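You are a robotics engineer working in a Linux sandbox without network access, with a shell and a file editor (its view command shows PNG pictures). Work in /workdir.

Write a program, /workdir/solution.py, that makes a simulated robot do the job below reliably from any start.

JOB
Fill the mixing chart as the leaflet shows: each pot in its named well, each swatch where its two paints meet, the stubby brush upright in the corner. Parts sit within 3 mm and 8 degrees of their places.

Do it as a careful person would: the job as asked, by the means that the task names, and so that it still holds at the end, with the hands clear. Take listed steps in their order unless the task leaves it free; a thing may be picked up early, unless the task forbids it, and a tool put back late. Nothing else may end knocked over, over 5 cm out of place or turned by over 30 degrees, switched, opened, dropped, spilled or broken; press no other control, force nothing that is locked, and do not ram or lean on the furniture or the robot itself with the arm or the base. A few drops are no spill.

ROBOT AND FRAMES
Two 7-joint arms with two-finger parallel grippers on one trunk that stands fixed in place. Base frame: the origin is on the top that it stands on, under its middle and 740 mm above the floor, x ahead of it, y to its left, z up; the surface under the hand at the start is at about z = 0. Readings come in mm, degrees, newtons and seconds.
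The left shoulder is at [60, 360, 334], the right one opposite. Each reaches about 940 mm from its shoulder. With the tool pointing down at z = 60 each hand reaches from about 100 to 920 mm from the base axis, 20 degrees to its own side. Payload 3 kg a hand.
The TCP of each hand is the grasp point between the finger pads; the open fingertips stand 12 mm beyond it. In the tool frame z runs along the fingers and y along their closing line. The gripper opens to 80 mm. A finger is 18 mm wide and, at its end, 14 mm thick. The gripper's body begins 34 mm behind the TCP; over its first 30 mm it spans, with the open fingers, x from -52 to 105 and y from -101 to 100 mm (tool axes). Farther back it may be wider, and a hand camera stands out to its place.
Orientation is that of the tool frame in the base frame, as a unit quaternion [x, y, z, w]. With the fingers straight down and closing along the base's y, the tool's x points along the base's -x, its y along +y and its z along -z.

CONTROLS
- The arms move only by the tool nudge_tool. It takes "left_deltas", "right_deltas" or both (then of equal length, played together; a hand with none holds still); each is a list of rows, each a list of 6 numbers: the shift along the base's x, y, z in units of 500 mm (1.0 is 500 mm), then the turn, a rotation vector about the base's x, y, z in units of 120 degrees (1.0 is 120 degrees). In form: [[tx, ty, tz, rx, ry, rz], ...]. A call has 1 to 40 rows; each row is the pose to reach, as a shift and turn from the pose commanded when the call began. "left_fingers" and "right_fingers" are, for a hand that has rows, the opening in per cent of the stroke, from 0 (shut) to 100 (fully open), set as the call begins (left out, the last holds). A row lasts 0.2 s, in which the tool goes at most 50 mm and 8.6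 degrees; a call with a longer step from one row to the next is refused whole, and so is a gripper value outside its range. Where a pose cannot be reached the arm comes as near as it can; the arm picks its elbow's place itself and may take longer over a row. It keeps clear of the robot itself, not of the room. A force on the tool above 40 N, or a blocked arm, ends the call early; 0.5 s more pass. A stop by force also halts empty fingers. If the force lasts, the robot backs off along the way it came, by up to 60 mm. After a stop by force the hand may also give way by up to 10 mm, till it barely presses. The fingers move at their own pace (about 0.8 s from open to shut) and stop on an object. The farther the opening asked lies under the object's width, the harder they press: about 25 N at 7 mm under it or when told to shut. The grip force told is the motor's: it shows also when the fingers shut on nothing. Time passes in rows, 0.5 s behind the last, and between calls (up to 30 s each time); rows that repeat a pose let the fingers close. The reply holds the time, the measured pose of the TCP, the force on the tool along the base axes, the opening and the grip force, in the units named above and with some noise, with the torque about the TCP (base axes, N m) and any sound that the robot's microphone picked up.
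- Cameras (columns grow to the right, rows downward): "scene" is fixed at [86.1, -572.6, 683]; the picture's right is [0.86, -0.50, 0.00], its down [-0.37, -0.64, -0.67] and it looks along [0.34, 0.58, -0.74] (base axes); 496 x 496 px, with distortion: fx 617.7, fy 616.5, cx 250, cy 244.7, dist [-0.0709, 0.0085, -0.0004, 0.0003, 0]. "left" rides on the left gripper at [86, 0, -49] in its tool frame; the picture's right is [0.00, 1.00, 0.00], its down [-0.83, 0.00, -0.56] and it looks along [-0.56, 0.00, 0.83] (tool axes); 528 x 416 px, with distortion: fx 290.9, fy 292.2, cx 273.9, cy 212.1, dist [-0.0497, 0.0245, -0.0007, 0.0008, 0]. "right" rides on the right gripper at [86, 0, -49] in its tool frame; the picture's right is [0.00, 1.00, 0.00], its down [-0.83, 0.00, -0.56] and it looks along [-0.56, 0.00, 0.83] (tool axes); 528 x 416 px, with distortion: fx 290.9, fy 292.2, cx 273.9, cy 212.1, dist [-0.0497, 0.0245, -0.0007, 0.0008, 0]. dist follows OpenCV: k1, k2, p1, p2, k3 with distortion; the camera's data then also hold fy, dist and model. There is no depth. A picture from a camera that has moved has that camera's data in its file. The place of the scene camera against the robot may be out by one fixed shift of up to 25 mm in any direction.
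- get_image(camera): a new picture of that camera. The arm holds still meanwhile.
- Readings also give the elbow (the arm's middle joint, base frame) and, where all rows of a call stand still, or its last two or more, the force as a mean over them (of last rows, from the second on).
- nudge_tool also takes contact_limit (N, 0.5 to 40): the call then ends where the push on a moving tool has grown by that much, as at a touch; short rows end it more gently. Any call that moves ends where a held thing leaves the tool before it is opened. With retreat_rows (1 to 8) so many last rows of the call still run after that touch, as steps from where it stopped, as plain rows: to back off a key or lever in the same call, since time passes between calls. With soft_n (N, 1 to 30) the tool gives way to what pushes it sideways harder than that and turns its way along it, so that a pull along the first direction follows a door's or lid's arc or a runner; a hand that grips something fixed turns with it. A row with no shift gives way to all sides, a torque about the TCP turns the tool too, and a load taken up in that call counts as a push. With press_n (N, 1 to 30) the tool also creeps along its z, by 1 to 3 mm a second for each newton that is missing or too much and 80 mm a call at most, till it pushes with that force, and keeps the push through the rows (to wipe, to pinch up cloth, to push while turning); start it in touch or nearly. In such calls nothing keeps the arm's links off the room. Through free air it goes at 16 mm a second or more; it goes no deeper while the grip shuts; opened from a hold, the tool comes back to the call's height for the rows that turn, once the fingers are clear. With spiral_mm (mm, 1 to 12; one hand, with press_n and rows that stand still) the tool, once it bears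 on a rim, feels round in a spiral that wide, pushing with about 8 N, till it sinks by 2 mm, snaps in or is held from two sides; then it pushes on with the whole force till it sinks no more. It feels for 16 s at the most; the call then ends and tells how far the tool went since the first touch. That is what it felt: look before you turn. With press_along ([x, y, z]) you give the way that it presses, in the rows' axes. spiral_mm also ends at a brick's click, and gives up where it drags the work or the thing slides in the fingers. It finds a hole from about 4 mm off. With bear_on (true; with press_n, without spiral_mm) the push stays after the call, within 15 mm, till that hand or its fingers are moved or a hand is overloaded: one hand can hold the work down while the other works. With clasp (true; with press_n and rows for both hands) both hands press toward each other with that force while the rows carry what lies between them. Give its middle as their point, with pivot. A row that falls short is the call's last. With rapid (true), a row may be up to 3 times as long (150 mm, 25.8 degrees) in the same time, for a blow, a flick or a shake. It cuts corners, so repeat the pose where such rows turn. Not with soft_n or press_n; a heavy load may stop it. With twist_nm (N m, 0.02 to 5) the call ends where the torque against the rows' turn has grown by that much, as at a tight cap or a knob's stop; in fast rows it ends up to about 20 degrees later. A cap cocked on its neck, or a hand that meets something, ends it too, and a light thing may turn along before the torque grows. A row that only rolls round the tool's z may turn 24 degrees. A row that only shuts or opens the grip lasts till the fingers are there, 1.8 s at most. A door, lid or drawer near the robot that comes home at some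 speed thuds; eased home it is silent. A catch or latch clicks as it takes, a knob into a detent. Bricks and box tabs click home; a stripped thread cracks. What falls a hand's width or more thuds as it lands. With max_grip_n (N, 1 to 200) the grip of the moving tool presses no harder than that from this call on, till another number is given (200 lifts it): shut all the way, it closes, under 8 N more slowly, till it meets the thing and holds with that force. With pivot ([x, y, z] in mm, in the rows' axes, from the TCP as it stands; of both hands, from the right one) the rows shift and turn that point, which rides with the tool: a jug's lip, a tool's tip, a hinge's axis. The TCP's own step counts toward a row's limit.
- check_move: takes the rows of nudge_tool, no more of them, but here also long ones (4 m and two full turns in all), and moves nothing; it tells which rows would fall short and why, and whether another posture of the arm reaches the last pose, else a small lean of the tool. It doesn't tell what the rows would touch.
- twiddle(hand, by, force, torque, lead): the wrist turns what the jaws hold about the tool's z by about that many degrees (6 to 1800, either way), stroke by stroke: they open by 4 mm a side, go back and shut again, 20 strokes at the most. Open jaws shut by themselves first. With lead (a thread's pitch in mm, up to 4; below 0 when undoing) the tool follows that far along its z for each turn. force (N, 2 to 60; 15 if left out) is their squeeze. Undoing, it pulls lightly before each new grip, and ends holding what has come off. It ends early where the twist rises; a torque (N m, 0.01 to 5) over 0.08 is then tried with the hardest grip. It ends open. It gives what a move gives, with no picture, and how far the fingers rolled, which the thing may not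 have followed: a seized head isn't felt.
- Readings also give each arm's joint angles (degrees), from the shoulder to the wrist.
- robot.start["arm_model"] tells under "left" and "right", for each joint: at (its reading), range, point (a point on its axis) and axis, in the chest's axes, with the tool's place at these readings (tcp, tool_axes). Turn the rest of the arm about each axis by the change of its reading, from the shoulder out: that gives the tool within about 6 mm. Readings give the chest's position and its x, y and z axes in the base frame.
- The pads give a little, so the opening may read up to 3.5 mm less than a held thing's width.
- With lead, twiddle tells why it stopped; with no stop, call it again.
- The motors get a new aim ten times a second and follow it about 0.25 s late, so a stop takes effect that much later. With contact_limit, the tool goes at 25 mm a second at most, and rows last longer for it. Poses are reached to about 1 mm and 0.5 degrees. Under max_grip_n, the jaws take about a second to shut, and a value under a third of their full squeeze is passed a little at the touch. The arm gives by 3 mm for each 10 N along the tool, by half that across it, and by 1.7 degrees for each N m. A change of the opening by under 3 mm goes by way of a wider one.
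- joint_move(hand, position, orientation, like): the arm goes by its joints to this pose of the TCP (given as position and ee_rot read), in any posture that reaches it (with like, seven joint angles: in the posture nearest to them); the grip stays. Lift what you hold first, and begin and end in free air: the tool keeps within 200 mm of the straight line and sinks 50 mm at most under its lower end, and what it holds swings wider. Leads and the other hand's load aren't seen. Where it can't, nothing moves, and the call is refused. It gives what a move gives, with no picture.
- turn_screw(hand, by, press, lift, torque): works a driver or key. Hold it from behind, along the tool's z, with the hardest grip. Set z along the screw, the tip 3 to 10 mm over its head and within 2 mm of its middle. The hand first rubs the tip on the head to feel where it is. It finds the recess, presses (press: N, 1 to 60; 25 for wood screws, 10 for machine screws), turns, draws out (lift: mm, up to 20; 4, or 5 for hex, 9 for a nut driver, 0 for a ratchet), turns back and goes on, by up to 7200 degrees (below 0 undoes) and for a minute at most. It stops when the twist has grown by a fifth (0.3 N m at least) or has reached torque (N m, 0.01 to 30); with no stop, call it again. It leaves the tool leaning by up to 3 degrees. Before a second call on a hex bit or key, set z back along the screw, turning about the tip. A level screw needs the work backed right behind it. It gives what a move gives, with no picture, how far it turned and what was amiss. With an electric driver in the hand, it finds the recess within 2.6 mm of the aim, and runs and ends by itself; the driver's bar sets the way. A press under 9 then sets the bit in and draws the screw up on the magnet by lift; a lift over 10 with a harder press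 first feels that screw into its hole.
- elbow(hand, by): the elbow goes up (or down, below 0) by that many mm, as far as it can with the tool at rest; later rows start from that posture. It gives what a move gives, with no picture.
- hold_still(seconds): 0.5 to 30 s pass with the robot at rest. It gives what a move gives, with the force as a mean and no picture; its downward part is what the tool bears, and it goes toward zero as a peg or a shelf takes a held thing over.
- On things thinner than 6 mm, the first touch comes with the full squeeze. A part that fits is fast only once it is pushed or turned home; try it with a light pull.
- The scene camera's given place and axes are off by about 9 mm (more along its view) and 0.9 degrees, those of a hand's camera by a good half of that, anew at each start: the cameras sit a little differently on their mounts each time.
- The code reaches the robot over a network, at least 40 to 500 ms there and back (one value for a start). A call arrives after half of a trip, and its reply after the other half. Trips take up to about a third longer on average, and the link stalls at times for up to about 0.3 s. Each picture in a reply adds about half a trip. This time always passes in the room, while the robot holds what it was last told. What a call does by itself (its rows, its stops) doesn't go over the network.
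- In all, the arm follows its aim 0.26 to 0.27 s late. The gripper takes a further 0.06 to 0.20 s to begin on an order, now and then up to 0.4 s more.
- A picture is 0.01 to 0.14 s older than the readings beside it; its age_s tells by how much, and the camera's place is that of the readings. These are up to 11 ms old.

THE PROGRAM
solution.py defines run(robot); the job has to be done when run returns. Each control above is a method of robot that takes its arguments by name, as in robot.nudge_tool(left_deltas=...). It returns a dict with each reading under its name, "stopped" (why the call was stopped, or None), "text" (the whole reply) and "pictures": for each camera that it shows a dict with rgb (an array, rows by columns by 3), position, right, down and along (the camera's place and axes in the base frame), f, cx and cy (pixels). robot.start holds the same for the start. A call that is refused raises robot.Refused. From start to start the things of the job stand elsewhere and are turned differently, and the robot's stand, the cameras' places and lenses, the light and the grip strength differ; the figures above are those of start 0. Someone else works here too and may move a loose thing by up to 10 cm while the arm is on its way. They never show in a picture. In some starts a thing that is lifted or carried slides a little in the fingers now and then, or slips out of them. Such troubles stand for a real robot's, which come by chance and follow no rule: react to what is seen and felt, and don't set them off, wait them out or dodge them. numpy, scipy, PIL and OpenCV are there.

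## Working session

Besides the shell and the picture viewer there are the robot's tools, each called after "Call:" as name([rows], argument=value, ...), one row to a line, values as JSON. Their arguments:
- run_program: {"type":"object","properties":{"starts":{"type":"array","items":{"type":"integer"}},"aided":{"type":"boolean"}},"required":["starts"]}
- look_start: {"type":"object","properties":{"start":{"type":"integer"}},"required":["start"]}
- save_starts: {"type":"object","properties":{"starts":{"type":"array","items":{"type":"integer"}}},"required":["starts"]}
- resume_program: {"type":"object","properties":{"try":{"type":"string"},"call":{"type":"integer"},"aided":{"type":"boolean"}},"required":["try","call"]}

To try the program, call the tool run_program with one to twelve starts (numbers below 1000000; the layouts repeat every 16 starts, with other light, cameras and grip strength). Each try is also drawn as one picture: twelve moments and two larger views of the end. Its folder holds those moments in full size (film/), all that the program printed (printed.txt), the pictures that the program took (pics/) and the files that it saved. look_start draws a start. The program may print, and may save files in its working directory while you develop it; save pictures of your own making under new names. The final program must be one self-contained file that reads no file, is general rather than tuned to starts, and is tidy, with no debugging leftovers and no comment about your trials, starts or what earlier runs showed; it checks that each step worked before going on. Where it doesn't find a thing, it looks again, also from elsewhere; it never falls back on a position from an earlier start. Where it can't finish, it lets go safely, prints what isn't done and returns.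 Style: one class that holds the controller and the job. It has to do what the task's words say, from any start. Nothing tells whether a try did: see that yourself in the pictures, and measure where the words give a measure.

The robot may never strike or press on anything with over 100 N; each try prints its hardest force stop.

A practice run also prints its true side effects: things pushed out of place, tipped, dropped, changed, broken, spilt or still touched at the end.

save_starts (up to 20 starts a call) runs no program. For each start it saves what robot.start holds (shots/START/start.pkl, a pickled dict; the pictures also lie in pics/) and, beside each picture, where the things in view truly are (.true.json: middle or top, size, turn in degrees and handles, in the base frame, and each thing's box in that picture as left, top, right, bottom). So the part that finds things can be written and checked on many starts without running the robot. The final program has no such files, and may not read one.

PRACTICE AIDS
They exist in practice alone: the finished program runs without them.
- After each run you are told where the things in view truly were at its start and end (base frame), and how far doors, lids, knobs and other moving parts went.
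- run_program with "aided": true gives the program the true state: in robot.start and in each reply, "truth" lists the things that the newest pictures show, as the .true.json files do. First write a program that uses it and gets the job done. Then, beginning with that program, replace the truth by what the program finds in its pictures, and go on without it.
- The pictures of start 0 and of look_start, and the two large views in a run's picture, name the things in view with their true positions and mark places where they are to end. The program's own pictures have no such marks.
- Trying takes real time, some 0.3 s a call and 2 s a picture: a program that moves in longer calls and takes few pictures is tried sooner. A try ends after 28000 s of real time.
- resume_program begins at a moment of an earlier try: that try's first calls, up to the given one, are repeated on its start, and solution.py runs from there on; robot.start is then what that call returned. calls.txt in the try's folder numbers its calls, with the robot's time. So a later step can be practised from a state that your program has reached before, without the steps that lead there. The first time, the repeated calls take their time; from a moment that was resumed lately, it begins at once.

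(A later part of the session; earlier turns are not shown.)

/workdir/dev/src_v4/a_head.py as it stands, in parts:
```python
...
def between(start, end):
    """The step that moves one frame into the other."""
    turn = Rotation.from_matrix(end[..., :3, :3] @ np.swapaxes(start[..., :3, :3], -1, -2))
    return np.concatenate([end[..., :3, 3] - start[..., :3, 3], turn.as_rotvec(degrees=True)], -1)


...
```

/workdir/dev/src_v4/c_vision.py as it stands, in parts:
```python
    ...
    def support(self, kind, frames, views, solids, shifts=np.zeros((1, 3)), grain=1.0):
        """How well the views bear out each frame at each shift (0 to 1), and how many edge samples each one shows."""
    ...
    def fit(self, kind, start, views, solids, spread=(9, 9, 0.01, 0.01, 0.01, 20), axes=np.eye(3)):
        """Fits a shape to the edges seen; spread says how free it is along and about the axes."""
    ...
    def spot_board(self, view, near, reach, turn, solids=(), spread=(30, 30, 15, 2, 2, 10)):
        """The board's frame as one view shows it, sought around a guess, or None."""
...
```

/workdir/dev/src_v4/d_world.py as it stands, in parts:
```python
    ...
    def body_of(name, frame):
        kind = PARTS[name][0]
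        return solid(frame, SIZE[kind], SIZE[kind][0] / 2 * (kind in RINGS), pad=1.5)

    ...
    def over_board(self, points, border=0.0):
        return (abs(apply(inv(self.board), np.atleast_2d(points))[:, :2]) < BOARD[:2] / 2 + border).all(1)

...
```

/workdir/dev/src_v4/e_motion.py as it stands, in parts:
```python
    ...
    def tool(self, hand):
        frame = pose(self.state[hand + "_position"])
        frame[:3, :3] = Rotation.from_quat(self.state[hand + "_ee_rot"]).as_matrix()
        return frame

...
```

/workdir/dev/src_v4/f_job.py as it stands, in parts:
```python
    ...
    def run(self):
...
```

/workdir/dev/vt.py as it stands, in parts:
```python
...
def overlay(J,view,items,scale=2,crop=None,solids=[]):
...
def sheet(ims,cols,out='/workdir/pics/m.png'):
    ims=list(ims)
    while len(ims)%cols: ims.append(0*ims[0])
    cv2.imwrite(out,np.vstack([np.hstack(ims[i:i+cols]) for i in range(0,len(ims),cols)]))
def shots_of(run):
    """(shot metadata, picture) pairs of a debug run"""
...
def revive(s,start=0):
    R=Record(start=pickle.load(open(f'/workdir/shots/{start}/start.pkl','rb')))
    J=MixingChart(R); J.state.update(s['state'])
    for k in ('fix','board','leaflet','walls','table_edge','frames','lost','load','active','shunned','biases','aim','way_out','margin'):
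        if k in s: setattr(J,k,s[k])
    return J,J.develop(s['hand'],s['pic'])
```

```bash
cd /workdir; grep -n "" runs/016_start40/log.txt | sed -n 1,140p | cut -c1-220
```

```text
1:   2    5.5     5   jm left [339.6 369.9 470. ] y0 t-0 err 0.4 dq 0.0 [ -2. -51.   0. 141.  -0.  89.  -2.] w 80.1 arm [19.] 
2:   3    8.2     8   jm right [308.7  50.2 362.8] y0 t24 err 1.0 dq 1.0 [ 52.  -4.  -1. 118.  19.  82.  46.] w 80.1 arm [56.] 
3:   5    9.6    11   look right 0
4:   6   15.9    22   jm right [371.8  18.5 394.3] y-0 t-4 err 0.7 dq 2.0 [ 50. -14.   2. 125.  -3.  66.  53.] w 80.1 arm [51.] 
5:   8   17.4    27   look right 1
6:   9   22.7    34   jm right [ 427.4 -218.3  402.3] y-10 t5 err 0.6 dq 1.0 [ 20. -26.   1. 133.   0.  78.  31.] w 80.1 arm [39.] 
7:  10   24.8    37   jm right [ 355.6 -397.9  399.9] y-20 t14 err 0.8 dq 0.0 [ -8. -38.  -0. 142.   2.  90.  11.] w 80.1 arm [31.] 
8:  12   26.3    41   look right 2
9:  13   28.8    43   jm right [ 339.6 -369.7  469.9] y0 t-0 err 0.5 dq 0.0 [ -2. -51.   0. 141.  -0.  89.  -2.] w 80.1 arm [31.] 
10:  14   31.7    46   jm left [315.7 322.6 377.4] y60 t4 err 0.5 dq 0.0 [  6. -56.  -1. 157.   3.  81.  66.] w 80.1 arm [10.] 
11:  16   33.1    49   look left 3
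12:  16   33.1    60 ROOM [735. 637.] -571 [543.  20.   4.]
13:  17   38.6    63   jm left [387.1 187.1 346.9] y28 t18 err 0.2 dq 1.0 [ 21. -23.   1. 138.  12.  80.  47.] w 80.1 arm [42.] 
14:  18   40.7    66   jm left [390.6  17.9 231.9] y0 t34 err 0.8 dq 1.0 [ 35.  11.   3. 119.  20.  79.  29.] w 80.1 arm [53.] 
15:  20   42.2    71   look left 4
16:  21   46.4    75   jm left [341.1  -1.2 167.8] y70 t9 err 0.5 dq 6.0 [ 45.  -0.   6. 148.  16.  28. 107.] w 80.1 arm [56.] 
17:  23   47.9    78   look left 5
18:  24   53.3    86   jm left [340.6  38.2 167.2] y-70 t9 err 0.6 dq 8.0 [ 42.  -0.   7. 145.  -4.  44. -17.] w 80.1 arm [56.] 
19:  26   54.8    89   look left 6
20:  27   58.9    94   jm left [308.2  18.1 153.8] y0 t-1 err 0.4 dq 11.0 [ 43.  -2.  11. 152.  -0.  29.  55.] w 80.1 arm [56.] 
21:  29   60.4    97   look left 7
22:  30   63.5   102   jm left [370.5  16.2 132.1] y1 t23 err 0.7 dq 0.0 [ 36.  15.   8. 129.  11.  57.  39.] w 80.1 arm [49.] 
23:  31   65.4   103   jm left [420.4  18.3 127.2] y-0 t49 err 0.1 dq 1.0 [ 29.  33.   6. 106.  22.  85.  24.] w 80.1 arm [34.] 
24:  33   66.9   107   look left 8
25:  34   71.0   110   jm left [453.8 204.9 353.1] y-2 t23 err 0.7 dq 1.0 [ 13.  -9.   4. 124.  11.  87.  11.] w 80.1 arm [54.] 
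26:  35   73.4   112   jm left [339.9 370.3 470.4] y0 t0 err 0.5 dq 0.0 [ -2. -51.  -0. 141.   0.  90.  -2.] w 80.1 arm [31.] 
27:  36   75.8   114   jm right [ 429.9 -190.   390. ] y1 t16 err 0.5 dq 1.0 [ 18. -18.   2. 128.  11.  84.  15.] w 80.1 arm [47.] 
28:  37   78.1   116   jm right [391.   18.7 232.1] y-0 t34 err 0.6 dq 2.0 [ 37.  14.   4. 115.  21.  79.  32.] w 80.1 arm [51.] 
29:  39   79.5   119   look right 9
30:  40   83.7   122   jm right [341.   37.7 167.2] y-70 t9 err 0.4 dq 6.0 [ 49.   4.   5. 143.  16.  29. 111.] w 80.1 arm [56.] 
31:  42   85.1   125   look right 10
32:  43   90.5   131   jm right [340.4  -1.  167.4] y70 t9 err 0.4 dq 10.0 [ 43.   4.  10. 139.  -5.  46. -14.] w 80.1 arm [56.] 
33:  45   91.9   135   look right 11
34:  46   96.0   138   jm right [307.8  18.5 153.8] y-0 t-1 err 0.4 dq 11.0 [ 46.   2.  11. 147.  -3.  30.  59.] w 80.1 arm [56.] 
35:  48   97.5   141   look right 12
36:  49  100.5   144   jm right [371.6  18.2 130.2] y-1 t22 err 0.8 dq 1.0 [ 38.  19.   9. 124.  10.  58.  43.] w 80.1 arm [46.] 
37:  50  102.4   145   jm right [420.   18.7 127.6] y0 t49 err 0.6 dq 1.0 [ 31.  36.   6. 101.  24.  86.  26.] w 80.1 arm [32.] 
38:  52  103.8   148   look right 13
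39:  52  103.8   149 CAL 11 [351.42  20.25  22.03] -90.01 [array([-3.6 , -1.41,  6.36, -0.1 ,  0.22,  0.2 ]), array([ 1.05,  5.99, -4.93,  0.21,  0.09, -0.24])] [735. 637.] -571 [542.53  20.34   3.71]
40:  52  103.8   154 ROOM [740. 633.] -572 [554.  23.   5.]
41:  53  110.0   158   jm right [ 521.2 -390.5  252.5] y0 t29 err 1.5 dq 1.0 [ -2.   8.  -1. 118.  -2.  83.  -3.] w 80.1 arm [54.] 
42:  55  111.5   163   look right 14
43:  56  115.6   167   jm right [ 264.6 -391.9  245.9] y0 t39 err 0.2 dq 0.0 [ -5. -28.   0. 159.  -4.  88.  -4.] w 80.1 arm [37.] 
44:  58  117.0   171   look right 15
45:  59  120.8   175   jm right [ 521.7 -116.5  253.2] y-0 t29 err 0.5 dq 1.0 [ 22.  16.   2. 107.  11.  84.  20.] w 80.1 arm [49.] 
46:  61  122.3   177   look right 16
47:  62  125.4   180   jm right [ 264.5 -116.5  246. ] y-0 t39 err 0.3 dq 3.0 [ 35. -14.   2. 147.  23.  80.  26.] w 80.1 arm [51.] 
48:  64  126.9   183   look right 17
49:  65  130.5   186   jm right [ 340.  -370.7  470.1] y-0 t-0 err 0.7 dq 0.0 [ -2. -51.  -0. 141.  -0.  89.  -2.] w 80.1 arm [31.] 
50:  66  132.8   192   jm left [457.6 280.5 402.6] y-0 t14 err 0.2 dq 1.0 [  8. -18.   1. 126.   5.  87.   7.] w 80.1 arm [47.] 
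51:  67  134.9   195   jm left [521.1 158.  252.9] y-0 t29 err 0.5 dq 0.0 [ 19.  14.   1. 110.   9.  84.  16.] w 80.1 arm [51.] 
52:  69  136.6   198   look left 18
53:  70  139.8   201   jm left [263.8 158.4 245.6] y0 t39 err 0.8 dq 3.0 [ 30. -18.   2. 151.  20.  82.  23.] w 80.1 arm [47.] 
54:  72  141.2   205   look left 19
55:  73  144.5   207   jm left [521.3 433.5 253.2] y0 t29 err 0.3 dq 1.0 [ -7.   9.  -1. 117.  -4.  83.  -6.] w 80.1 arm [54.] 
56:  75  145.9   210   look left 20
57:  76  149.2   213   jm left [264.4 433.3 245.5] y-0 t39 err 0.4 dq 1.0 [-12. -27.  -0. 158.  -8.  87.  -9.] w 80.1 arm [38.] 
58:  78  150.6   219   look left 21
59:  78  150.6   473 SCAN (0.1,) {} {'green pot': ([426.0, 436.0, 17.0], 1.0), 'blue pot': ([263.0, 417.0, 18.0], 1.0), 'red pot': ([340.0, 283.0, 17.0], 1.0), 'black pot': ([273.0, 351.0, 17.0], 1.0), 'magenta pot': ([4
60:  78  150.6   475 NAMES []
61:  78  150.6   490 PLAN yellow pot [179. 182.  18.] [-0. -0.  1.] ('right', '[178.6 182.4  26. ] y90 t0', 46, 'final', False)
62:  79  183.2   511   jm left [340.2 370.5 470.8] y-0 t-0 err 1.0 dq 0.0 [ -2. -51.  -0. 141.   0.  90.  -2.] w 80.1 arm [31.] 
63:  80  186.4   514   jm right [432.6 -71.  325.5] y45 t0 err 0.6 dq 0.0 [ 38. -12.   0. 133.  -0.  59.  -7.] w 80.1 arm [52.] 
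64:  81  189.6   517   jm right [178.1 181.9  76.5] y90 t-0 err 0.9 dq 0.0 [ 78.  26.  -0. 126.   0.  28. -12.] w 80.1 arm [23.] 
65:  82  191.6   519   fingers 46.0 46.1 0.0 F [0.3, -0.2, 0.1]
66:  84  193.0   521   look right 22
67:  84  193.0   521   track red pot loose ok [-0.8  -0.82 -0.   -0.    0.   -0.  ] sup 0.77
68:  84  193.0   522 TRACK yellow pot loose ok [ 0.27 -0.03  0.    0.    0.   -0.  ] sup 0.92
69:  85  195.1   523   sl [178.9 182.4  76. ] err [-0.96  0.58  0.4   0.08  0.08 -0.16]  F [0.2, 0.0, -0.1] dq 0.0 w 46.1 
70:  86  198.1   527   sl [178.9 182.4  26. ] err [-0.06  0.88  0.1   0.08  0.08  0.17] 5 F [0.3, 0.5, -0.5] dq 7.0 w 46.1 
71:  87  200.1   529   fingers 0 29.1 24.3 F [0.4, -0.3, -0.1]
72:  88  201.5   531   sl [178.8 182.6  76. ] err [-0.84  0.56 -1.4   0.06  0.06  0.12]  F [-0.6, -0.9, -0.2] dq 7.0 w 29.1 
73:  90  207.1   539   fingers 30.0 30.2 0.1 F [-0.4, 0.0, 0.1]
74:  90  207.1   539 SLIP joint_move yellow pot [421.7  82.8  90.3] y60 t0 None
75:  90  207.1   539 TROUBLE the yellow pot slipped out of the fingers
76:  90  207.1   539 SEEK yellow pot
77:  91  209.5   542   jm right [451.5  82.2 143.6] y0 t29 err 0.4 dq 1.0 [38. 33.  5. 99. 18. 71. 34.] w 30.2 arm [33.] 
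78:  92  211.7   543   fingers 80.0 80.0 0.1 F [-0.4, 0.4, 0.2]
79:  94  213.1   546   look right 23
80:  95  216.3   550   jm right [409.2  56.3 144.2] y65 t6 err 0.4 dq 2.0 [ 49.  18.   2. 124.  -3.  44. -13.] w 80.0 arm [47.] 
81:  97  217.8   553   look right 24
82:  98  222.8   558   jm right [408.9 107.4 144.1] y-65 t6 err 0.6 dq 0.0 [ 58.  20.  -6. 122.  13.  35. 108.] w 80.0 arm [44.] 
83: 100  224.3   561   look right 25
84: 100  224.3   562 BOARD [-0.15 -0.09 -0.02] 0.72 dz 0.19
85: 100  224.3   563   track magenta pot loose ok [-0.08 -0.22 -0.    0.    0.   -0.  ] sup 0.74
86: 100  224.3   564   track brush loose ok [-0.27 -0.37  0.    0.    0.   -0.01] sup 0.62
87: 100  224.3   593 SCAN (0.45,) {} {'yellow pot': ([349.0, 133.0, 39.0], 1.0)} missing []
88: 100  224.3   621 PLAN yellow pot [349. 133.  39.] [0. 0. 1.] ('right', '[348.7 133.1  48. ] y-30 t-0', 46, 'final', False)
89: 101  240.6   631   jm right [348.5 133.3  97.5] y-30 t0 err 0.6 dq 0.0 [ 59.  25.   0. 123.  -0.  32.  90.] w 80.0 arm [40.] 
90: 102  242.7   636   fingers 46.0 45.9 0.1 F [-0.3, -0.3, -0.3]
91: 104  244.1   638   look right 26
92: 104  244.1   638 TRACK yellow pot loose ok [-0.21  0.05  0.    0.    0.    0.  ] sup 0.83
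93: 105  246.2   640   sl [348.5 133.1  98. ] err [ 0.1   0.07 -0.2   0.06  0.22 -0.13]  F [0.5, 0.8, 1.1] dq 0.0 w 45.9 
94: 106  249.2   642   sl [348.5 133.1  48. ] err [-0.   -0.13 -0.7   0.14  0.08 -0.13] 5 F [0.1, 0.2, -0.6] dq 7.0 w 45.9 
95: 107  251.2   644   fingers 0 29.1 23.9 F [0.4, -0.2, -0.1]
96: 108  252.7   647   sl [348.5 133.1  98. ] err [ 0.8   0.1   0.    0.02  0.2  -0.1 ]  F [0.3, 0.0, -0.1] dq 7.0 w 29.1 
97: 109  254.5   649   jm right [421.3  81.9  88.8] y-45 t0 err 0.3 dq 0.0 [ 50.  26.   0. 123.  -0.  31.  96.] w 29.1 arm [39.] 
98: 111  255.9   653   look right 27
99: 111  255.9   655 GAUGE yellow pot ok [ 0.2 -0.4 -0.   0.1 -0.3  0. ] 0.82
100: 111  255.9   655 BOARD [ 0.18 -0.22  0.02] 0.92 dz 0.27
101: 112  260.3   660   sl [421.4  81.4  50.5] err [-0.51  0.03  0.07  0.23 -0.24  0.19] 6 F [0.1, 0.3, -0.8] dq 5.0 w 29.1 
102: 113  262.7   662   sl [421.4  81.4  36.5] err [-0.41  0.33  2.77  0.16 -0.09  0.23] 3.5 F [-0.8, -0.1, 0.4] dq 2.0 w 29.1 stopped in row 6 (
103: 113  262.7   662   peck [0.54 0.04 0.27] [0.49 0.64 0.4 ]
104: 113  262.7   662 INSERT yellow pot right True 1 [0.54 0.03 0.27] [421.   81.7  39.3] y-45 t-0
105: 114  264.4   664   fingers 37.6 38.2 0.0 F [0.2, 0.4, -0.1]
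106: 115  265.8   665   sl [421.3  81.5  89. ] err [ 0.59  0.95 -0.35  0.02 -0.02 -0.08]  F [-0.6, -0.2, -1.1] dq 7.0 w 38.2 
107: 117  267.2   668   look right 28
108: 117  267.2   668 BOARD [-0.01  0.22 -0.  ] 0.92 dz 0.29
109: 117  267.2   668   track brush loose ok [ 0.5  -0.48  0.    0.    0.   -0.  ] sup 0.54
110: 117  267.2   669 TRACK yellow pot seated ok [-0.06 -0.04  0.    0.    0.   -0.  ] sup 0.77
111: 117  267.2   678 PLAN magenta pot [453. 267.  17.] [-0. -0.  1.] ('left', '[453.4 266.8  26. ] y-15 t0', 46, 'final', False)
112: 118  275.3   683   jm right [ 494.2 -164.4  335.9] y-23 t-0 err 0.6 dq 0.0 [ 24. -12.  -0. 132.  -0.  60.  47.] w 38.2 arm [52.] 
113: 119  277.6   685   jm right [ 339.4 -370.   469.9] y0 t-0 err 0.6 dq 0.0 [ -2. -51.  -0. 141.   0.  89.  -2.] w 38.2 arm [31.] 
114: 120  279.8   687   jm left [467.9 319.5 282.8] y-7 t-0 err 0.6 dq 0.0 [  5. -20.   0. 148.   0.  52.  -2.] w 80.1 arm [44.] 
115: 121  281.9   689   jm left [453.2 266.6  76. ] y-15 t0 err 0.3 dq 1.0 [ 13.  10.   1. 155.  -1.  16.  -1.] w 80.1 arm [54.] 
116: 122  283.9   690   fingers 46.0 46.1 0.1 F [-0.1, 0.4, 0.5]
117: 124  285.4   693   look left 29
118: 124  285.4   695 TRACK magenta pot loose ok [ 0.26  0.13  0.   -0.    0.    0.  ] sup 0.87
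119: 124  285.4   695   track white pot loose ok [ 0.32 -0.42 -0.    0.   -0.    0.  ] sup 0.78
120: 125  287.7   697   sl [453.7 266.9  76. ] err [-0.47 -0.34  0.1   0.13  0.1   0.07]  F [0.2, -0.3, 0.5] dq 0.0 w 46.1 
121: 126  290.7   699   sl [453.7 266.9  26. ] err [-0.17  0.26 -0.4   0.13  0.1   0.07] 5 F [-0.5, 0.2, -0.1] dq 10.0 w 46.1 
122: 127  292.6   701   fingers 0 29.3 24.3 F [-1.1, 0.7, 0.4]
123: 128  294.2   703   sl [453.6 267.   76. ] err [-0.43  0.7  -0.3   0.1   0.07  0.05]  F [0.0, -0.5, -0.6] dq 10.0 w 29.3 
124: 129  296.8   707   jm left [421.3  20.2  89.8] y-45 t-0 err 0.2 dq 0.0 [ 43.  17.   0. 138.   0.  24.  -2.] w 29.3 arm [48.] 
125: 131  298.2   710   look left 30
126: 131  298.2   712 GAUGE magenta pot ok [ 0.4 -0.8 -0.1  0.4  0.2 -0. ] 0.72
127: 131  298.2   712 BOARD [0.39 0.1  0.03] 0.94 dz 0.21
128: 132  302.4   716   sl [421.3  19.7  51.4] err [ 0.14 -0.98  0.3  -0.01  0.2  -0.16] 6 F [0.3, -0.9, 0.0] dq 6.0 w 29.3 
129: 133  304.6   720   sl [421.3  19.7  37.4] err [ 0.04  0.02  2.5  -0.01  0.2  -0.16] 3.5 F [-0.1, -0.7, 1.1] dq 2.0 w 29.3 stopped in row 6 (
130: 133  304.6   720   peck [ 0.01 -0.02 -0.  ] [-0.42  0.57  1.1 ]
131: 133  304.6   720 INSERT magenta pot left True 1 [ 0.01 -0.02 -0.  ] [421.3  19.7  39.9] y-45 t0
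132: 134  306.6   722   fingers 37.8 37.6 0.0 F [0.2, 0.3, 0.8]
133: 135  308.0   723   sl [421.3  19.7  89.8] err [-0.07 -0.48  0.7  -0.15  0.09 -0.12]  F [0.0, -0.2, -0.3] dq 8.0 w 37.6 
134: 137  309.5   726   look left 31
135: 137  309.5   726 BOARD [ 0.19 -0.06  0.  ] 0.94 dz 0.14
136: 137  309.5   726 TRACK magenta pot seated ok [ 0.01 -0.16  0.    0.    0.   -0.  ] sup 0.73
137: 137  309.5   726   track brush loose ok [ 0.63  0.34  0.    0.    0.   -0.  ] sup 0.67
138: 137  309.5   729 PLAN green pot [426. 436.  17.] [ 0. -0.  1.] ('left', '[426.3 436.1  26. ] y15 t0', 46, 'final', False)
139: 138  315.6   733   jm left [425.6 436.3  76.4] y15 t-0 err 0.8 dq 1.0 [-10.   6.  -1. 160.   0.  13.   3.] w 37.6 arm [55.] 
140: 139  317.4   734   fingers 46.0 46.4 0.0 F [-0.6, 0.3, -0.2]
```

```bash
cd /workdir; awk '$1>=176 && $1<=275' runs/016_start40/log.txt | cut -c1-200
```

```text
 177  393.9   846   look right 37
 177  393.9   847 BOARD [-0.07  0.02 -0.01] 0.91 dz 0.08
 177  393.9   847 TRACK black pot seated ok [ 0.11  0.39  0.    0.   -0.    0.  ] sup 0.74
 177  393.9   848   track brush loose ok [-0.52 -0.15 -0.    0.    0.   -0.  ] sup 0.74
 177  393.9   870 PLAN white pot [549. 271.  17.] [0. 0. 1.] ('left', '[549.1 271.4  26. ] y-90 t0', 46, 'final', False)
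 178  401.7   875   jm right [ 462.6 -237.3  299.8] y-7 t0 err 0.9 dq 0.0 [ 17. -20.   0. 145.   1.  55.  24.] w 38.3 arm [45.] 
 179  404.6   878   jm right [ 340.3 -369.6  469.5] y-0 t-0 err 0.7 dq 0.0 [ -2. -51.   0. 141.  -0.  89.  -2.] w 38.3 arm [31.] 
 180  406.8   879   jm left [506.5 328.4 307.9] y-45 t0 err 0.3 dq 1.0 [  5. -15.  -1. 139.  -0.  56. -41.] w 38.3 arm [50.] 
 181  409.0   881   jm left [549.6 271.3  75.8] y-90 t0 err 0.5 dq 3.0 [  7.  20.   3. 138.  -2.  23. -78.] w 38.3 arm [34.] 
 182  410.8   882   fingers 46.0 46.4 0.1 F [0.0, -0.3, 0.2]
 184  412.3   884   look left 38
 184  412.3   885 TRACK white pot loose ok [ 0.19  0.26  0.    0.   -0.   -0.  ] sup 0.84
 185  414.5   887   sl [549.3 271.7  76. ] err [-0.13  0.02  0.8   0.08 -0.24 -0.  ]  F [0.1, -0.6, 0.0] dq 0.0 w 46.4 
 186  417.4   889   sl [549.3 271.7  26. ] err [ 0.07  0.82 -0.3   0.08 -0.24 -0.  ] 5 F [-0.7, -0.5, 0.2] dq 8.0 w 46.4 
 187  419.2   890   fingers 0 29.3 24.0 F [-0.4, 0.2, 0.3]
 189  423.5   894   fingers 30.0 30.0 0.2 F [0.7, 0.6, 0.3]
 189  423.5   894 SLIP nudge_tool white pot [548.8 271.3  75.3] y-90 t0 None
 189  423.5   894 TROUBLE the white pot slipped out of the fingers
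 190  424.7   895   sl [548.8 271.3  76. ] err [ 0.   0.  -0.7  0.   0.   0. ]  F [-0.6, -0.9, 0.4] dq 0.0 w 30.0 
 190  424.7   895 SEEK white pot
 191  428.6   900   jm left [541.  270.6 146.5] y-0 t14 err 0.2 dq 1.0 [ 11.  14.  -1. 129.   3.  52.   7.] w 30.0 arm [51.] 
 192  430.5   901   fingers 80.0 79.8 0.1 F [-0.4, 0.0, 0.2]
 194  431.9   903   look left 39
 195  435.5   906   jm left [536.5 245.4 144. ] y65 t6 err 0.5 dq 2.0 [ 13.   9.  -1. 138.  10.  35.  69.] w 79.8 arm [54.] 
 197  437.0   909   look left 40
 198  441.8   913   jm left [536.4 296.  144. ] y-65 t6 err 0.6 dq 2.0 [  7.   8.   1. 139.  -9.  36. -49.] w 79.8 arm [54.] 
 200  443.4   915   look left 41
 200  443.4   918 BOARD [0. 0. 0.] 0.4 dz 0.09
 200  443.4   918 TROUBLE the board is not where it was
 201  447.3   924   jm left [480.6 348.3 336. ] y-31 t3 err 0.6 dq 1.0 [  4. -21.  -0. 140.  -5.  63. -25.] w 79.8 arm [43.] 
 202  449.3   926   jm left [339.7 370.1 470.4] y0 t-0 err 0.5 dq 0.0 [ -2. -51.   0. 141.  -0.  89.  -2.] w 79.8 arm [31.] 
 203  452.9   929   jm right [310.   49.9 362.7] y-0 t24 err 0.5 dq 1.0 [ 50.  -4.   1. 118.  19.  82.  46.] w 38.3 arm [56.] 
 204  454.8   930   fingers 80.0 79.5 0.1 F [0.5, 0.2, 0.4]
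 206  456.3   933   look right 42
 206  456.3   942 SEEK white pot
 207  464.7   950   jm right [ 340.3 -370.7  469.7] y0 t0 err 0.8 dq 0.0 [ -2. -51.  -0. 141.   0.  90.  -2.] w 79.5 arm [31.] 
 208  467.0   952   jm left [479.1 327.4 346.2] y-0 t7 err 0.5 dq 1.0 [  2. -19.   1. 135.   2.  70.   3.] w 79.8 arm [46.] 
 209  469.1   954   jm left [541.1 270.7 146.3] y0 t14 err 0.4 dq 0.0 [  9.  14.   1. 129.   3.  52.   8.] w 79.8 arm [51.] 
 211  470.5   956   look left 43
 212  474.1   959   jm left [537.  245.4 144.7] y65 t6 err 0.5 dq 0.0 [ 11.   9.   1. 138.  10.  34.  69.] w 79.8 arm [54.] 
 214  475.5   962   look left 44
 215  480.7   967   jm left [536.8 296.2 144.2] y-65 t6 err 0.1 dq 5.0 [  5.   9.   3. 139. -10.  37. -49.] w 79.8 arm [54.] 
 217  482.2   969   look left 45
 217  482.2   971 BOARD [0. 0. 0.] 0.38 dz 0.05
 217  482.2   971 TROUBLE the board is not where it was
 218  485.9   974   jm left [481.1 349.4 336.2] y-31 t4 err 0.4 dq 0.0 [  2. -21.   2. 140.  -4.  63. -26.] w 79.8 arm [44.] 
 219  487.9   976   jm left [340.3 370.5 470. ] y-0 t-0 err 0.6 dq 0.0 [ -2. -51.   0. 141.   0.  89.  -2.] w 79.8 arm [31.] 
 220  490.7   978   jm right [309.   49.5 362.6] y0 t24 err 0.8 dq 1.0 [ 51.  -4.   1. 118.  19.  82.  46.] w 79.5 arm [56.] 
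 222  492.2   981   look right 46
 222  492.2   987 SEEK white pot
 223  501.7   997   jm right [ 340.3 -370.8  470.2] y-0 t0 err 0.9 dq 0.0 [ -2. -51.  -0. 141.  -0.  89.  -2.] w 79.5 arm [31.] 
 224  503.9   999   jm left [478.5 327.3 346.6] y-0 t7 err 0.2 dq 0.0 [  3. -19.   1. 135.   2.  71.   3.] w 79.8 arm [46.] 
 225  505.9  1000   jm left [540.9 270.1 146.9] y-0 t14 err 0.7 dq 3.0 [  6.  14.   4. 129.   2.  52.   8.] w 79.8 arm [51.] 
 227  507.4  1002   look left 47
 228  510.9  1006   jm left [536.6 245.5 144.2] y65 t6 err 0.4 dq 2.0 [ 13.   9.   0. 138.  10.  34.  69.] w 79.8 arm [54.] 
 230  512.4  1008   look left 48
 231  517.3  1013   jm left [536.3 296.6 144. ] y-65 t6 err 0.7 dq 2.0 [  8.   9.   1. 139.  -9.  37. -49.] w 79.8 arm [54.] 
 233  518.8  1016   look left 49
 233  518.8  1018 BOARD [0. 0. 0.] 0.4 dz 0.10
 233  518.8  1018 TROUBLE the board is not where it was
 234  522.4  1023   jm left [480.5 348.1 336.4] y-31 t4 err 0.9 dq 1.0 [  4. -21.  -0. 140.  -5.  63. -25.] w 79.8 arm [44.] 
 235  524.5  1025   jm left [339.9 370.4 470.1] y0 t-0 err 0.4 dq 0.0 [ -2. -51.   0. 141.  -0.  89.  -2.] w 79.8 arm [31.] 
 236  527.2  1028   jm right [309.5  50.2 361.9] y0 t24 err 0.6 dq 0.0 [ 51.  -4.   0. 118.  19.  83.  46.] w 79.5 arm [56.] 
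 238  528.7  1030   look right 50
 238  528.7  1040 SEEK white pot
 239  537.9  1052   jm right [ 340.1 -369.7  469.7] y0 t-0 err 0.4 dq 0.0 [ -2. -51.  -0. 141.   0.  89.  -2.] w 79.5 arm [31.] 
 240  540.1  1054   jm left [478.5 327.6 346.9] y-0 t7 err 0.4 dq 1.0 [  3. -19.   1. 135.   2.  71.   3.] w 79.8 arm [46.] 
 241  542.2  1056   jm left [540.6 270.5 147. ] y-0 t14 err 0.6 dq 0.0 [  9.  13.   1. 129.   3.  52.   8.] w 79.8 arm [51.] 
 243  543.6  1059   look left 51
 244  547.2  1062   jm left [537.1 245.2 144. ] y65 t6 err 0.3 dq 1.0 [ 12.   9.   1. 138.  10.  34.  70.] w 79.8 arm [54.] 
 246  548.7  1064   look left 52
 247  553.5  1070   jm left [536.8 296.1 143.7] y-65 t6 err 0.5 dq 3.0 [  6.   8.   2. 139.  -9.  36. -49.] w 79.8 arm [54.] 
 249  555.0  1072   look left 53
 249  555.0  1073 BOARD [0. 0. 0.] 0.39 dz 0.09
 249  555.0  1073 TROUBLE the board is not where it was
 250  558.6  1079   jm left [481.1 348.8 336.3] y-31 t3 err 0.5 dq 1.0 [  3. -21.   0. 140.  -5.  63. -25.] w 79.8 arm [44.] 
 251  560.6  1080   jm left [339.3 369.9 470. ] y0 t-0 err 0.7 dq 0.0 [ -2. -51.   0. 142.   0.  89.  -2.] w 79.8 arm [31.] 
 252  563.5  1083   jm right [309.8  51.  361.7] y-0 t24 err 1.3 dq 1.0 [ 50.  -4.   1. 118.  19.  82.  46.] w 79.5 arm [56.] 
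 254  564.9  1086   look right 54
 254  564.9  1098 SEEK white pot
 255  574.3  1111   jm right [ 339.9 -370.   469.3] y-0 t0 err 0.7 dq 0.0 [ -2. -51.  -0. 141.   0.  90.  -2.] w 79.5 arm [31.] 
 256  576.5  1113   jm left [478.5 327.6 347.1] y-0 t7 err 0.4 dq 1.0 [  3. -19.   1. 135.   2.  71.   3.] w 79.8 arm [46.] 
 257  578.6  1115   jm left [541.6 270.8 146.8] y0 t14 err 0.6 dq 0.0 [  9.  14.   1. 129.   3.  52.   8.] w 79.8 arm [51.] 
 259  580.1  1117   look left 55
 260  583.6  1121   jm left [536.7 245.4 144.4] y65 t6 err 0.3 dq 5.0 [ 16.   9.  -3. 138.  11.  34.  68.] w 79.8 arm [54.] 
 262  585.1  1124   look left 56
 263  590.1  1129   jm left [536.7 296.  144.2] y-65 t6 err 0.3 dq 0.0 [ 10.   9.  -1. 139.  -9.  37. -49.] w 79.8 arm [54.] 
 265  591.5  1131   look left 57
 265  591.5  1132 BOARD [0. 0. 0.] 0.64 dz -0.34
 265  591.5  1134 SCAN (0.45,) {} {'white pot': ([549.0, 269.0, 17.0], 1.0)} missing []
 265  591.5  1145 PLAN white pot [549. 269.  17.] [ 0. -0.  1.] ('left', '[549.1 269.4  26. ] y-75 t0', 46, 'final', False)
 266  598.0  1149   jm left [549.1 269.2  76.2] y-75 t0 err 0.3 dq 1.0 [  9.  20.   1. 137.  -1.  23. -64.] w 79.8 arm [33.] 
 267  600.0  1150   fingers 46.0 45.7 0.1 F [0.8, 0.3, -0.3]
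 269  601.4  1154   look left 58
 269  601.4  1154 TRACK white pot loose ok [ 0.13 -0.09  0.    0.    0.    0.  ] sup 0.84
 270  603.6  1156   sl [549.3 269.3  76. ] err [-0.37  0.13  0.3   0.07  0.09 -0.05]  F [-1.3, 0.4, 0.3] dq 0.0 w 45.7 
 271  606.6  1158   sl [549.3 269.3  26. ] err [ 0.43  0.23  0.5   0.07  0.09 -0.05] 5 F [-0.3, 0.0, -0.3] dq 8.0 w 45.7 
 272  608.6  1160   fingers 0 29.4 23.8 F [-0.5, -0.4, 0.3]
 273  610.0  1162   sl [549.4 269.3  76. ] err [-0.08  0.37  0.3   0.05  0.07 -0.04]  F [-0.1, -0.4, -0.4] dq 8.0 w 29.4 
 274  613.7  1173   jm left [548.9 270.1 121.6] y-75 t0 err 0.6 dq 0.0 [  8.  13.   2. 138.  -1.  29. -64.] w 29.4 arm [52.] 
 275  615.2  1175   jm left [459.3 207.3 128.7] y-90 t0 err 0.3 dq 8.0 [ 12.   3.   8. 151.  -1.  26. -68.] w 29.4 arm [56.] 
```

```bash
cd /workdir; cat > /tmp/a.py <<'E'
exec(open('/workdir/dev/vt.py').read())
S=shots_of('016_start40')
ims=[]
for i in (39,40,41,55,56,57):
    J,v=revive(S[i],8)
    parts=[J.body_of(*it) for it in J.frames.items()]
    s,c=J.support('board',J.board[None],[v],parts)
    seen=J.spot_board(v,J.board,10,2,parts,(9,9,.5,.2,.2,4))
    print(i,s,c,None if seen is None else between(J.board,seen))
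    ims.append(overlay(J,v,[('board',J.board)],scale=1,solids=parts))
sheet(ims,3)
E
python3 /tmp/a.py
```

```text
39 [[0.44]] [[17.]] None
40 [[0.2]] [[3.]] None
41 [[0.42]] [[46.]] None
55 [[0.45]] [[17.]] None
56 [[0.18]] [[3.]] None
57 [[0.5]] [[38.]] None
```

View /workdir/pics/m.png

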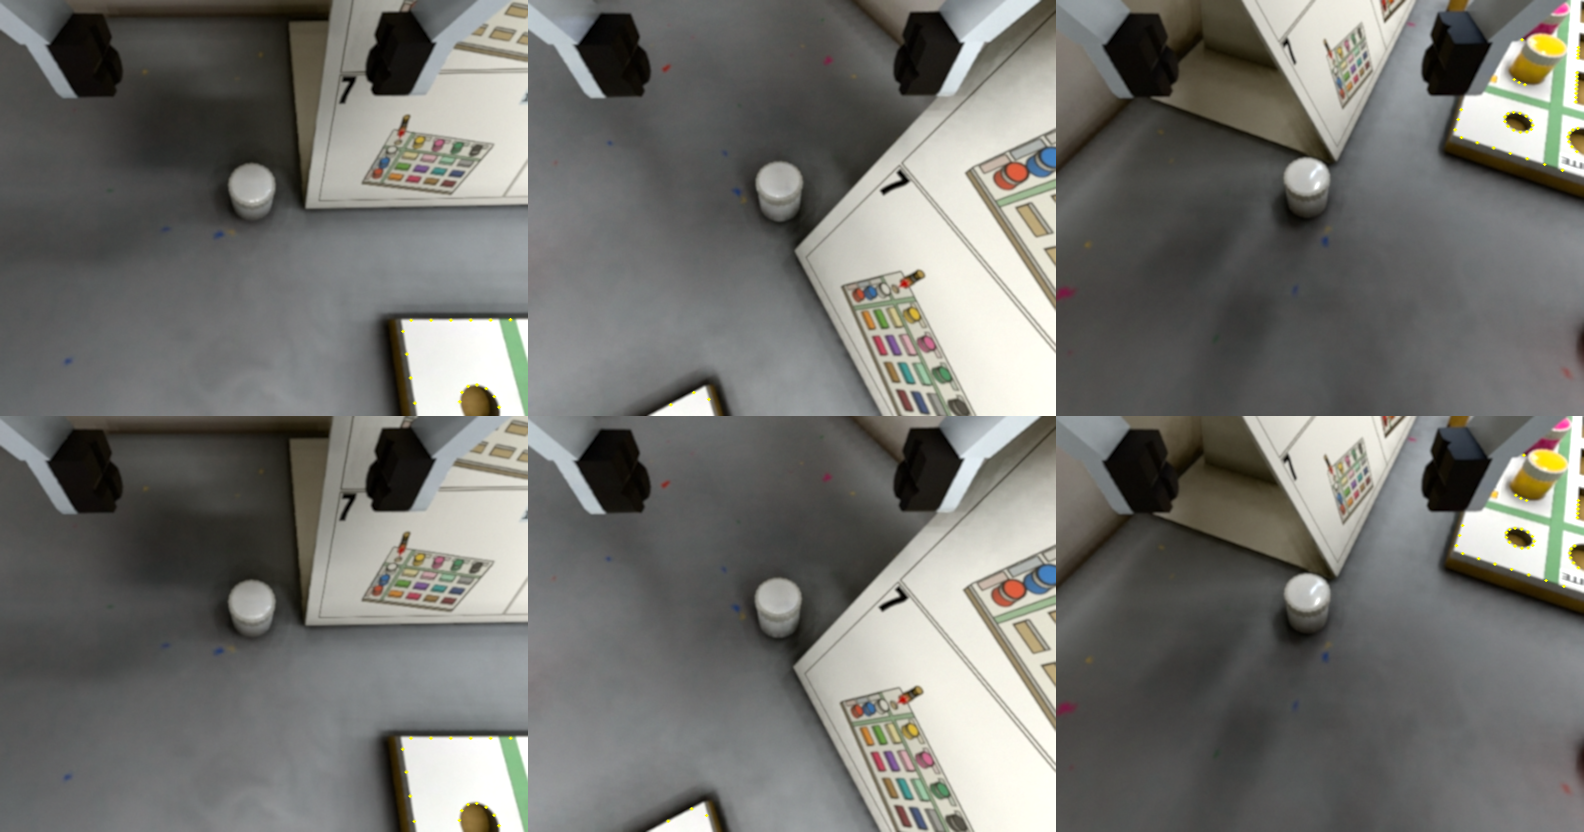

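```bash
cd /workdir; nproc; cat > /tmp/a.py <<'E'
exec(open('/workdir/dev/vt.py').read())
import os
from multiprocessing import Pool
def one(run):
    S=shots_of(run); out=[]
    lay=int(run.split('start')[1])%16
    for i,s in enumerate(S):
        if i<22: continue
        J,v=revive(s,lay)
        parts=[J.body_of(*it) for it in J.frames.items()]
        sup,c=J.support('board',J.board[None],[v],parts)
        if c>40:
            f,sp=J.board,0
            for _ in range(3): f,sp=J.fit('board',f,[v],parts,(9,9,.5,.2,.2,4))
            hover=J.over_board(J.tool(v.hand)[:3,3]).item() and J.tool(v.hand)[2,3]<125
            out.append((c.item(),sp,hover,norm(between(J.board,f)[:2])))
    return out
runs=sorted(os.path.basename(p) for p in glob.glob('/workdir/runs/016_*'))
with Pool(4) as p: R=np.array(sum(p.map(one,runs),[]))
np.save('/tmp/R.npy',R)
for lo,hi in ((40,60),(60,80),(80,100),(100,130),(130,170),(170,250),(250,999)):
    for h in (0,1):
        m=(R[:,0]>lo)&(R[:,0]<=hi)&(R[:,2]==h)
        if m.any(): print(lo,hi,'hover' if h else 'other',m.sum(),'sup',np.percentile(R[m,1],[0,5,50]),'shift',np.percentile(R[m,3],[50,95,100]))
E
OMP_NUM_THREADS=1 python3 /tmp/a.py
```

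```text
2
40 60 other 27 sup [0.38 0.39 0.76] shift [0.46 0.81 1.12]
40 60 hover 4 sup [0.72 0.73 0.78] shift [0.68 0.88 0.92]
60 80 other 16 sup [0.55 0.61 0.78] shift [0.33 0.88 0.9 ]
60 80 hover 22 sup [0.66 0.68 0.89] shift [0.2  0.69 1.15]
80 100 other 5 sup [0.69 0.7  0.75] shift [0.71 3.28 3.86]
80 100 hover 43 sup [0.66 0.69 0.91] shift [0.3  0.86 1.01]
100 130 other 12 sup [0.58 0.59 0.71] shift [0.53 2.19 3.72]
100 130 hover 96 sup [0.63 0.69 0.87] shift [0.25 0.7  1.77]
130 170 other 6 sup [0.38 0.46 0.71] shift [0.4  1.76 1.9 ]
130 170 hover 170 sup [0.63 0.74 0.9 ] shift [0.22 0.81 1.25]
170 250 other 43 sup [0.65 0.7  0.81] shift [0.52 1.28 3.54]
170 250 hover 117 sup [0.59 0.77 0.9 ] shift [0.26 0.77 1.23]
250 999 other 19 sup [0.54 0.67 0.78] shift [0.26 0.61 0.89]
250 999 hover 37 sup [0.8  0.81 0.93] shift [0.27 0.73 0.8 ]
```

```bash
cd /workdir; awk '$1>=268 && $1<=335' runs/016_start46/log.txt | cut -c1-210
```

```text
 268  659.0  1370   sl [366.  296.1  38. ] err [ 0.76 -0.18  2.18 -0.32  0.02  0.03] 3.5 F [-0.7, 0.3, 0.4] dq 2.0 w 29.4 stopped in row 6 (
 268  659.0  1370   peck [ 0.52 -0.07 -0.32] [-0.76 -0.09  0.4 ]
 268  659.0  1370 INSERT white pot left True 3 [ 0.52 -0.07 -0.32] [366.8 295.9  40.2] y150 t-27
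 269  661.0  1372   fingers 37.9 37.9 0.1 F [0.3, -0.3, -0.2]
 270  662.5  1373   sl [366.2 296.   90.2] err [ 0.47 -0.13 -0.7   0.05 -0.18 -0.06]  F [0.0, 0.3, -0.4] dq 10.0 w 37.9 
 272  664.0  1376   look left 59
 272  664.0  1377 BOARD [-0.22 -0.03 -0.01] 0.89 dz 0.18
 272  664.0  1377   track blue pot loose ok [-0.91 -1.78 -0.    0.    0.   -0.  ] sup 0.70
 272  664.0  1378 TRACK white pot seated ok [ 0.17 -0.59 -0.    0.   -0.   -0.  ] sup 0.84
 272  664.0  1422 PLAN blue pot [313. 433.  17.] [ 0. -0.  1.] ('left', '[312.9 432.7  26. ] y15 t28', 46, 'final', False)
 273  684.0  1437   jm left [313.  432.3 120.9] y15 t28 err 0.4 dq 2.0 [-13.  -7.  -2. 162.  -1.  53.   0.] w 37.9 arm [55.] 
 274  685.5  1438   jm left [313.1 432.5  76.6] y15 t28 err 0.7 dq 3.0 [-13.   2.  -2. 161.  -0.  44.  -0.] w 37.9 arm [56.] 
 275  687.4  1439   fingers 46.0 46.1 0.1 F [0.3, -0.4, -0.3]
 277  688.8  1442   look left 60
 277  688.8  1442 TRACK blue pot loose ok [-0.78  0.41  0.   -0.    0.   -0.  ] sup 0.91
 278  691.1  1443   sl [312.1 433.1  76. ] err [-0.47  0.1  -0.7   0.04  0.02 -0.08]  F [-0.1, 0.2, -0.3] dq 0.0 w 46.1 
 279  694.1  1445   sl [312.1 433.1  26. ] err [-0.17  0.7   0.4   0.04  0.02 -0.08] 5 F [0.0, -0.7, 0.0] dq 11.0 w 46.1 
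 280  696.0  1447   fingers 0 28.9 29.7 F [-0.7, -0.9, 0.7]
 282  699.3  1450   fingers 30.0 30.1 0.1 F [-0.4, -0.1, -0.7]
 282  699.3  1450 SLIP nudge_tool blue pot [312.  432.6  75.6] y15 t28 None
 282  699.3  1450 TROUBLE the blue pot slipped out of the fingers
 283  700.5  1451   sl [311.7 432.5  76. ] err [ 0.3   0.1  -0.4  -0.03 -0.   -0.11]  F [0.0, -0.3, 0.0] dq 0.0 w 30.1 
 283  700.5  1451 SEEK blue pot
 284  702.2  1452   jm left [343.  432.6 143.7] y0 t29 err 0.2 dq 1.0 [-11.  -6.  -1. 156.  -7.  59.  -6.] w 30.1 arm [55.] 
 285  704.4  1454   fingers 80.0 79.7 0.1 F [-0.2, 0.1, 0.1]
 287  705.9  1456   look left 61
 288  709.5  1463   jm left [316.4 441.8 146.9] y65 t21 err 0.8 dq 0.0 [-22. -18.  -2. 168.  18.  48.  27.] w 79.7 arm [47.] 
 290  711.0  1465   look left 62
 291  715.0  1471   jm left [320.7 425.8 146.8] y-35 t21 err 0.4 dq 0.0 [ -9. -18.   2. 169. -19.  47. -27.] w 79.7 arm [47.] 
 293  716.5  1474   look left 63
 293  716.5  1475 BOARD [ 0.44 -0.85  0.01] 0.84 dz 0.07
 293  716.5  1475   track red pot loose ok [-0.26 -0.38 -0.   -0.    0.   -0.  ] sup 0.87
 293  716.5  1476 SCAN (0.45,) {} {'blue pot': ([336.0, 412.0, 15.0], -0.0)} missing []
 293  716.5  1514 PLAN blue pot [336. 412.  15.] [-1.  0. -0.] ('left', '[335.6 412.3  17.5] y-42 t40', 46, 'layover', False)
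 294  738.1  1530   jm left [336.1 412.5  67.8] y-42 t40 err 0.6 dq 0.0 [  8.  10.  -7. 156. -31.  51. -14.] w 79.7 arm [54.] 
 295  740.1  1532   fingers 46.0 45.9 0.1 F [-0.1, 0.7, 0.1]
 297  741.5  1534   look left 64
 297  741.5  1534   track red pot loose ok [-0.17  0.6   0.    0.   -0.    0.  ] sup 0.88
 297  741.5  1535 TRACK blue pot loose ok [-0.25  0.43  0.    0.    0.   -1.08] sup 0.71
 298  743.8  1536   sl [335.4 412.7  67.5] err [ 0.32 -0.13  0.22  0.04 -0.03  0.14]  F [0.1, 0.3, 0.8] dq 1.0 w 45.9 
 299  746.8  1538   sl [335.4 412.7  17.5] err [-0.18 -0.53 -0.08  0.04 -0.03  0.14] 5 F [-1.1, 0.2, -1.1] dq 10.0 w 45.9 
 300  748.8  1540   fingers 0 29.0 30.1 F [0.1, -0.2, 0.0]
 301  750.4  1542   sl [335.3 412.6  67.5] err [-0.64 -0.2   0.32  0.03 -0.02  0.11]  F [0.4, 0.4, -0.4] dq 11.0 w 29.0 
 302  750.4  1548 REFUSED joint_move left ('[422.1 484.6  73. ] y-163 t-28', array([[ -18.,   17.,   -0.,  139.,   -1.,   52., -181.]]), 'arm', array([49.]), 'hand', array([100.])) it found no way there; nothin
 303  755.7  1553   jm left [378.1 448.2  70.8] y-103 t6 err 0.6 dq 3.0 [ -4.   7.  -7. 157. -24.  34. -94.] w 29.0 arm [55.] 
 304  758.8  1557   jm left [422. 485.  73.] y-163 t-28 err 0.4 dq 1.0 [ -20.   17.    1.  139.   -1.   52. -180.] w 29.0 arm [49.] 
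 306  760.3  1560   look left 65
 306  760.3  1564 GAUGE blue pot SLID [-0.7  1.1  0.7  0.  -2.9  0.1] 0.73
 306  760.3  1565 TROUBLE the blue pot could not be left where it should
 307  764.7  1571   sl [422.1 484.7  28.6] err [-0.1  -0.74  0.68  0.14  0.1  -0.21] 4 F [0.6, 0.9, -1.1] dq 7.0 w 29.0 
 308  766.8  1574   sl [422.1 484.7   2.6] err [ 0.8  -0.34 18.58  0.14  0.1  -0.21] 3 F [-0.1, 0.6, 1.0] dq 1.0 w 29.0 stopped in row 6 (
 309  768.5  1576   fingers 37.5 37.1 0.1 F [0.0, -1.2, -0.8]
 310  770.1  1578   sl [422.3 484.7  73. ] err [ 0.2   0.15 -1.49  0.12 -0.03 -0.15]  F [0.1, -0.5, 0.0] dq 8.0 w 37.1 
 310  770.1  1578 SEEK blue pot
 311  775.7  1583   jm left [451.3 484.4 143.8] y-0 t29 err 0.4 dq 3.0 [-11.  10.  -4. 134.  -8.  64. -10.] w 37.1 arm [53.] 
 312  777.6  1585   fingers 80.0 80.0 0.1 F [-0.9, 0.0, 0.4]
 314  779.1  1587   look left 66
 315  782.3  1590   jm left [408.4 459.6 144.4] y65 t6 err 0.3 dq 5.0 [-12.  -8.  -5. 160.   7.  32.  42.] w 80.0 arm [55.] 
 317  783.8  1593   look left 67
 318  788.8  1597   jm left [408.2 509.5 144.4] y-65 t6 err 0.2 dq 6.0 [-18.  -7.  -5. 160. -15.  28. -75.] w 80.0 arm [55.] 
 320  790.3  1600   look left 68
 320  790.3  1601 BOARD [-0.1  -0.23 -0.15] 0.7 dz 0.09
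 320  790.3  1601   track red pot loose ok [ 0.76 -0.26 -0.   -0.    0.   -0.  ] sup 0.80
 320  790.3  1603 SCAN (0.45,) {} {'blue pot': ([434.0, 487.0, 17.0], 1.0)} missing []
 320  790.3  1663 PLAN blue pot [434. 487.  17.] [0. 0. 1.] ('left', '[433.6 487.1  26. ] y-150 t-28', 46, 'final', False)
 321  814.7  1679   jm left [433.3 486.8  76.3] y-150 t-28 err 0.5 dq 2.0 [ -24.   17.    3.  137.    5.   53. -174.] w 80.0 arm [48.] 
 322  816.7  1681   fingers 46.0 45.8 0.1 F [0.0, 0.4, 0.2]
 324  818.1  1685   look left 69
 324  818.1  1685   track red pot loose ok [ 0.01  0.33  0.    0.    0.   -0.01] sup 0.61
 324  818.1  1685 TRACK blue pot loose ok [-0.18  0.39 -0.   -0.    0.    0.  ] sup 0.89
 325  820.2  1687   sl [433.4 487.5  76. ] err [-0.13  0.64  0.5  -0.15 -0.14 -0.1 ]  F [-0.3, -0.2, -0.8] dq 0.0 w 45.8 
 326  823.2  1690   sl [433.4 487.5  26. ] err [-0.23  0.14  0.8   0.27  0.11 -0.08] 5 F [-1.1, -0.5, -0.1] dq 8.0 w 45.8 
 327  825.0  1692   fingers 0 29.2 30.2 F [0.5, -1.6, 0.4]
 328  826.4  1694   sl [433.4 487.5  76. ] err [ 0.13 -0.1   0.2   0.2   0.09 -0.06]  F [0.8, 0.5, -0.2] dq 8.0 w 29.2 
 329  829.3  1700   jm left [318.6 294.4  90.9] y180 t-28 err 0.5 dq 4.0 [   7.   -0.    5.  161.    7.   47. -174.] w 29.2 arm [57.] 
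 331  830.7  1704   look left 70
 331  830.7  1705 GAUGE blue pot ok [ 1.2  1.  -0.1 -0.2  0.9  0. ] 0.72
 331  830.7  1705 BOARD [-0.37  0.91  0.09] 0.93 dz 0.34
 332  834.8  1710   sl [317.3 294.3  52.2] err [-0.55 -0.93 -0.01 -0.27 -0.02 -0.03] 6 F [0.0, 0.6, -1.0] dq 9.0 w 29.2 
 333  836.5  1712   sl [317.3 294.3  38.2] err [ 0.15  0.07  8.99 -0.27 -0.02 -0.03] 3.5 F [-0.3, -0.2, -0.4] dq 1.0 w 29.2 stopped in row 4 (
 333  836.5  1712   peck [ 0.91 -0.23  6.49] [-0.3 -0.2 -0.4]
 334  837.7  1714   sl [316.3 294.3  52.2] err [ 0.05  0.27  0.29  0.31 -0.02 -0.05] 6 F [0.1, -0.7, 0.2] dq 1.0 w 29.2 
 335  839.5  1717   sl [316.3 294.3  38.2] err [ 0.85  0.17  8.69  0.2  -0.02 -0.02] 3.5 F [2.0, 0.7, -0.6] dq 1.0 w 29.2 stopped in row 4 (
 335  839.5  1717   peck [ 0.61 -0.05  6.2 ] [ 2.   0.7 -0.6]
```

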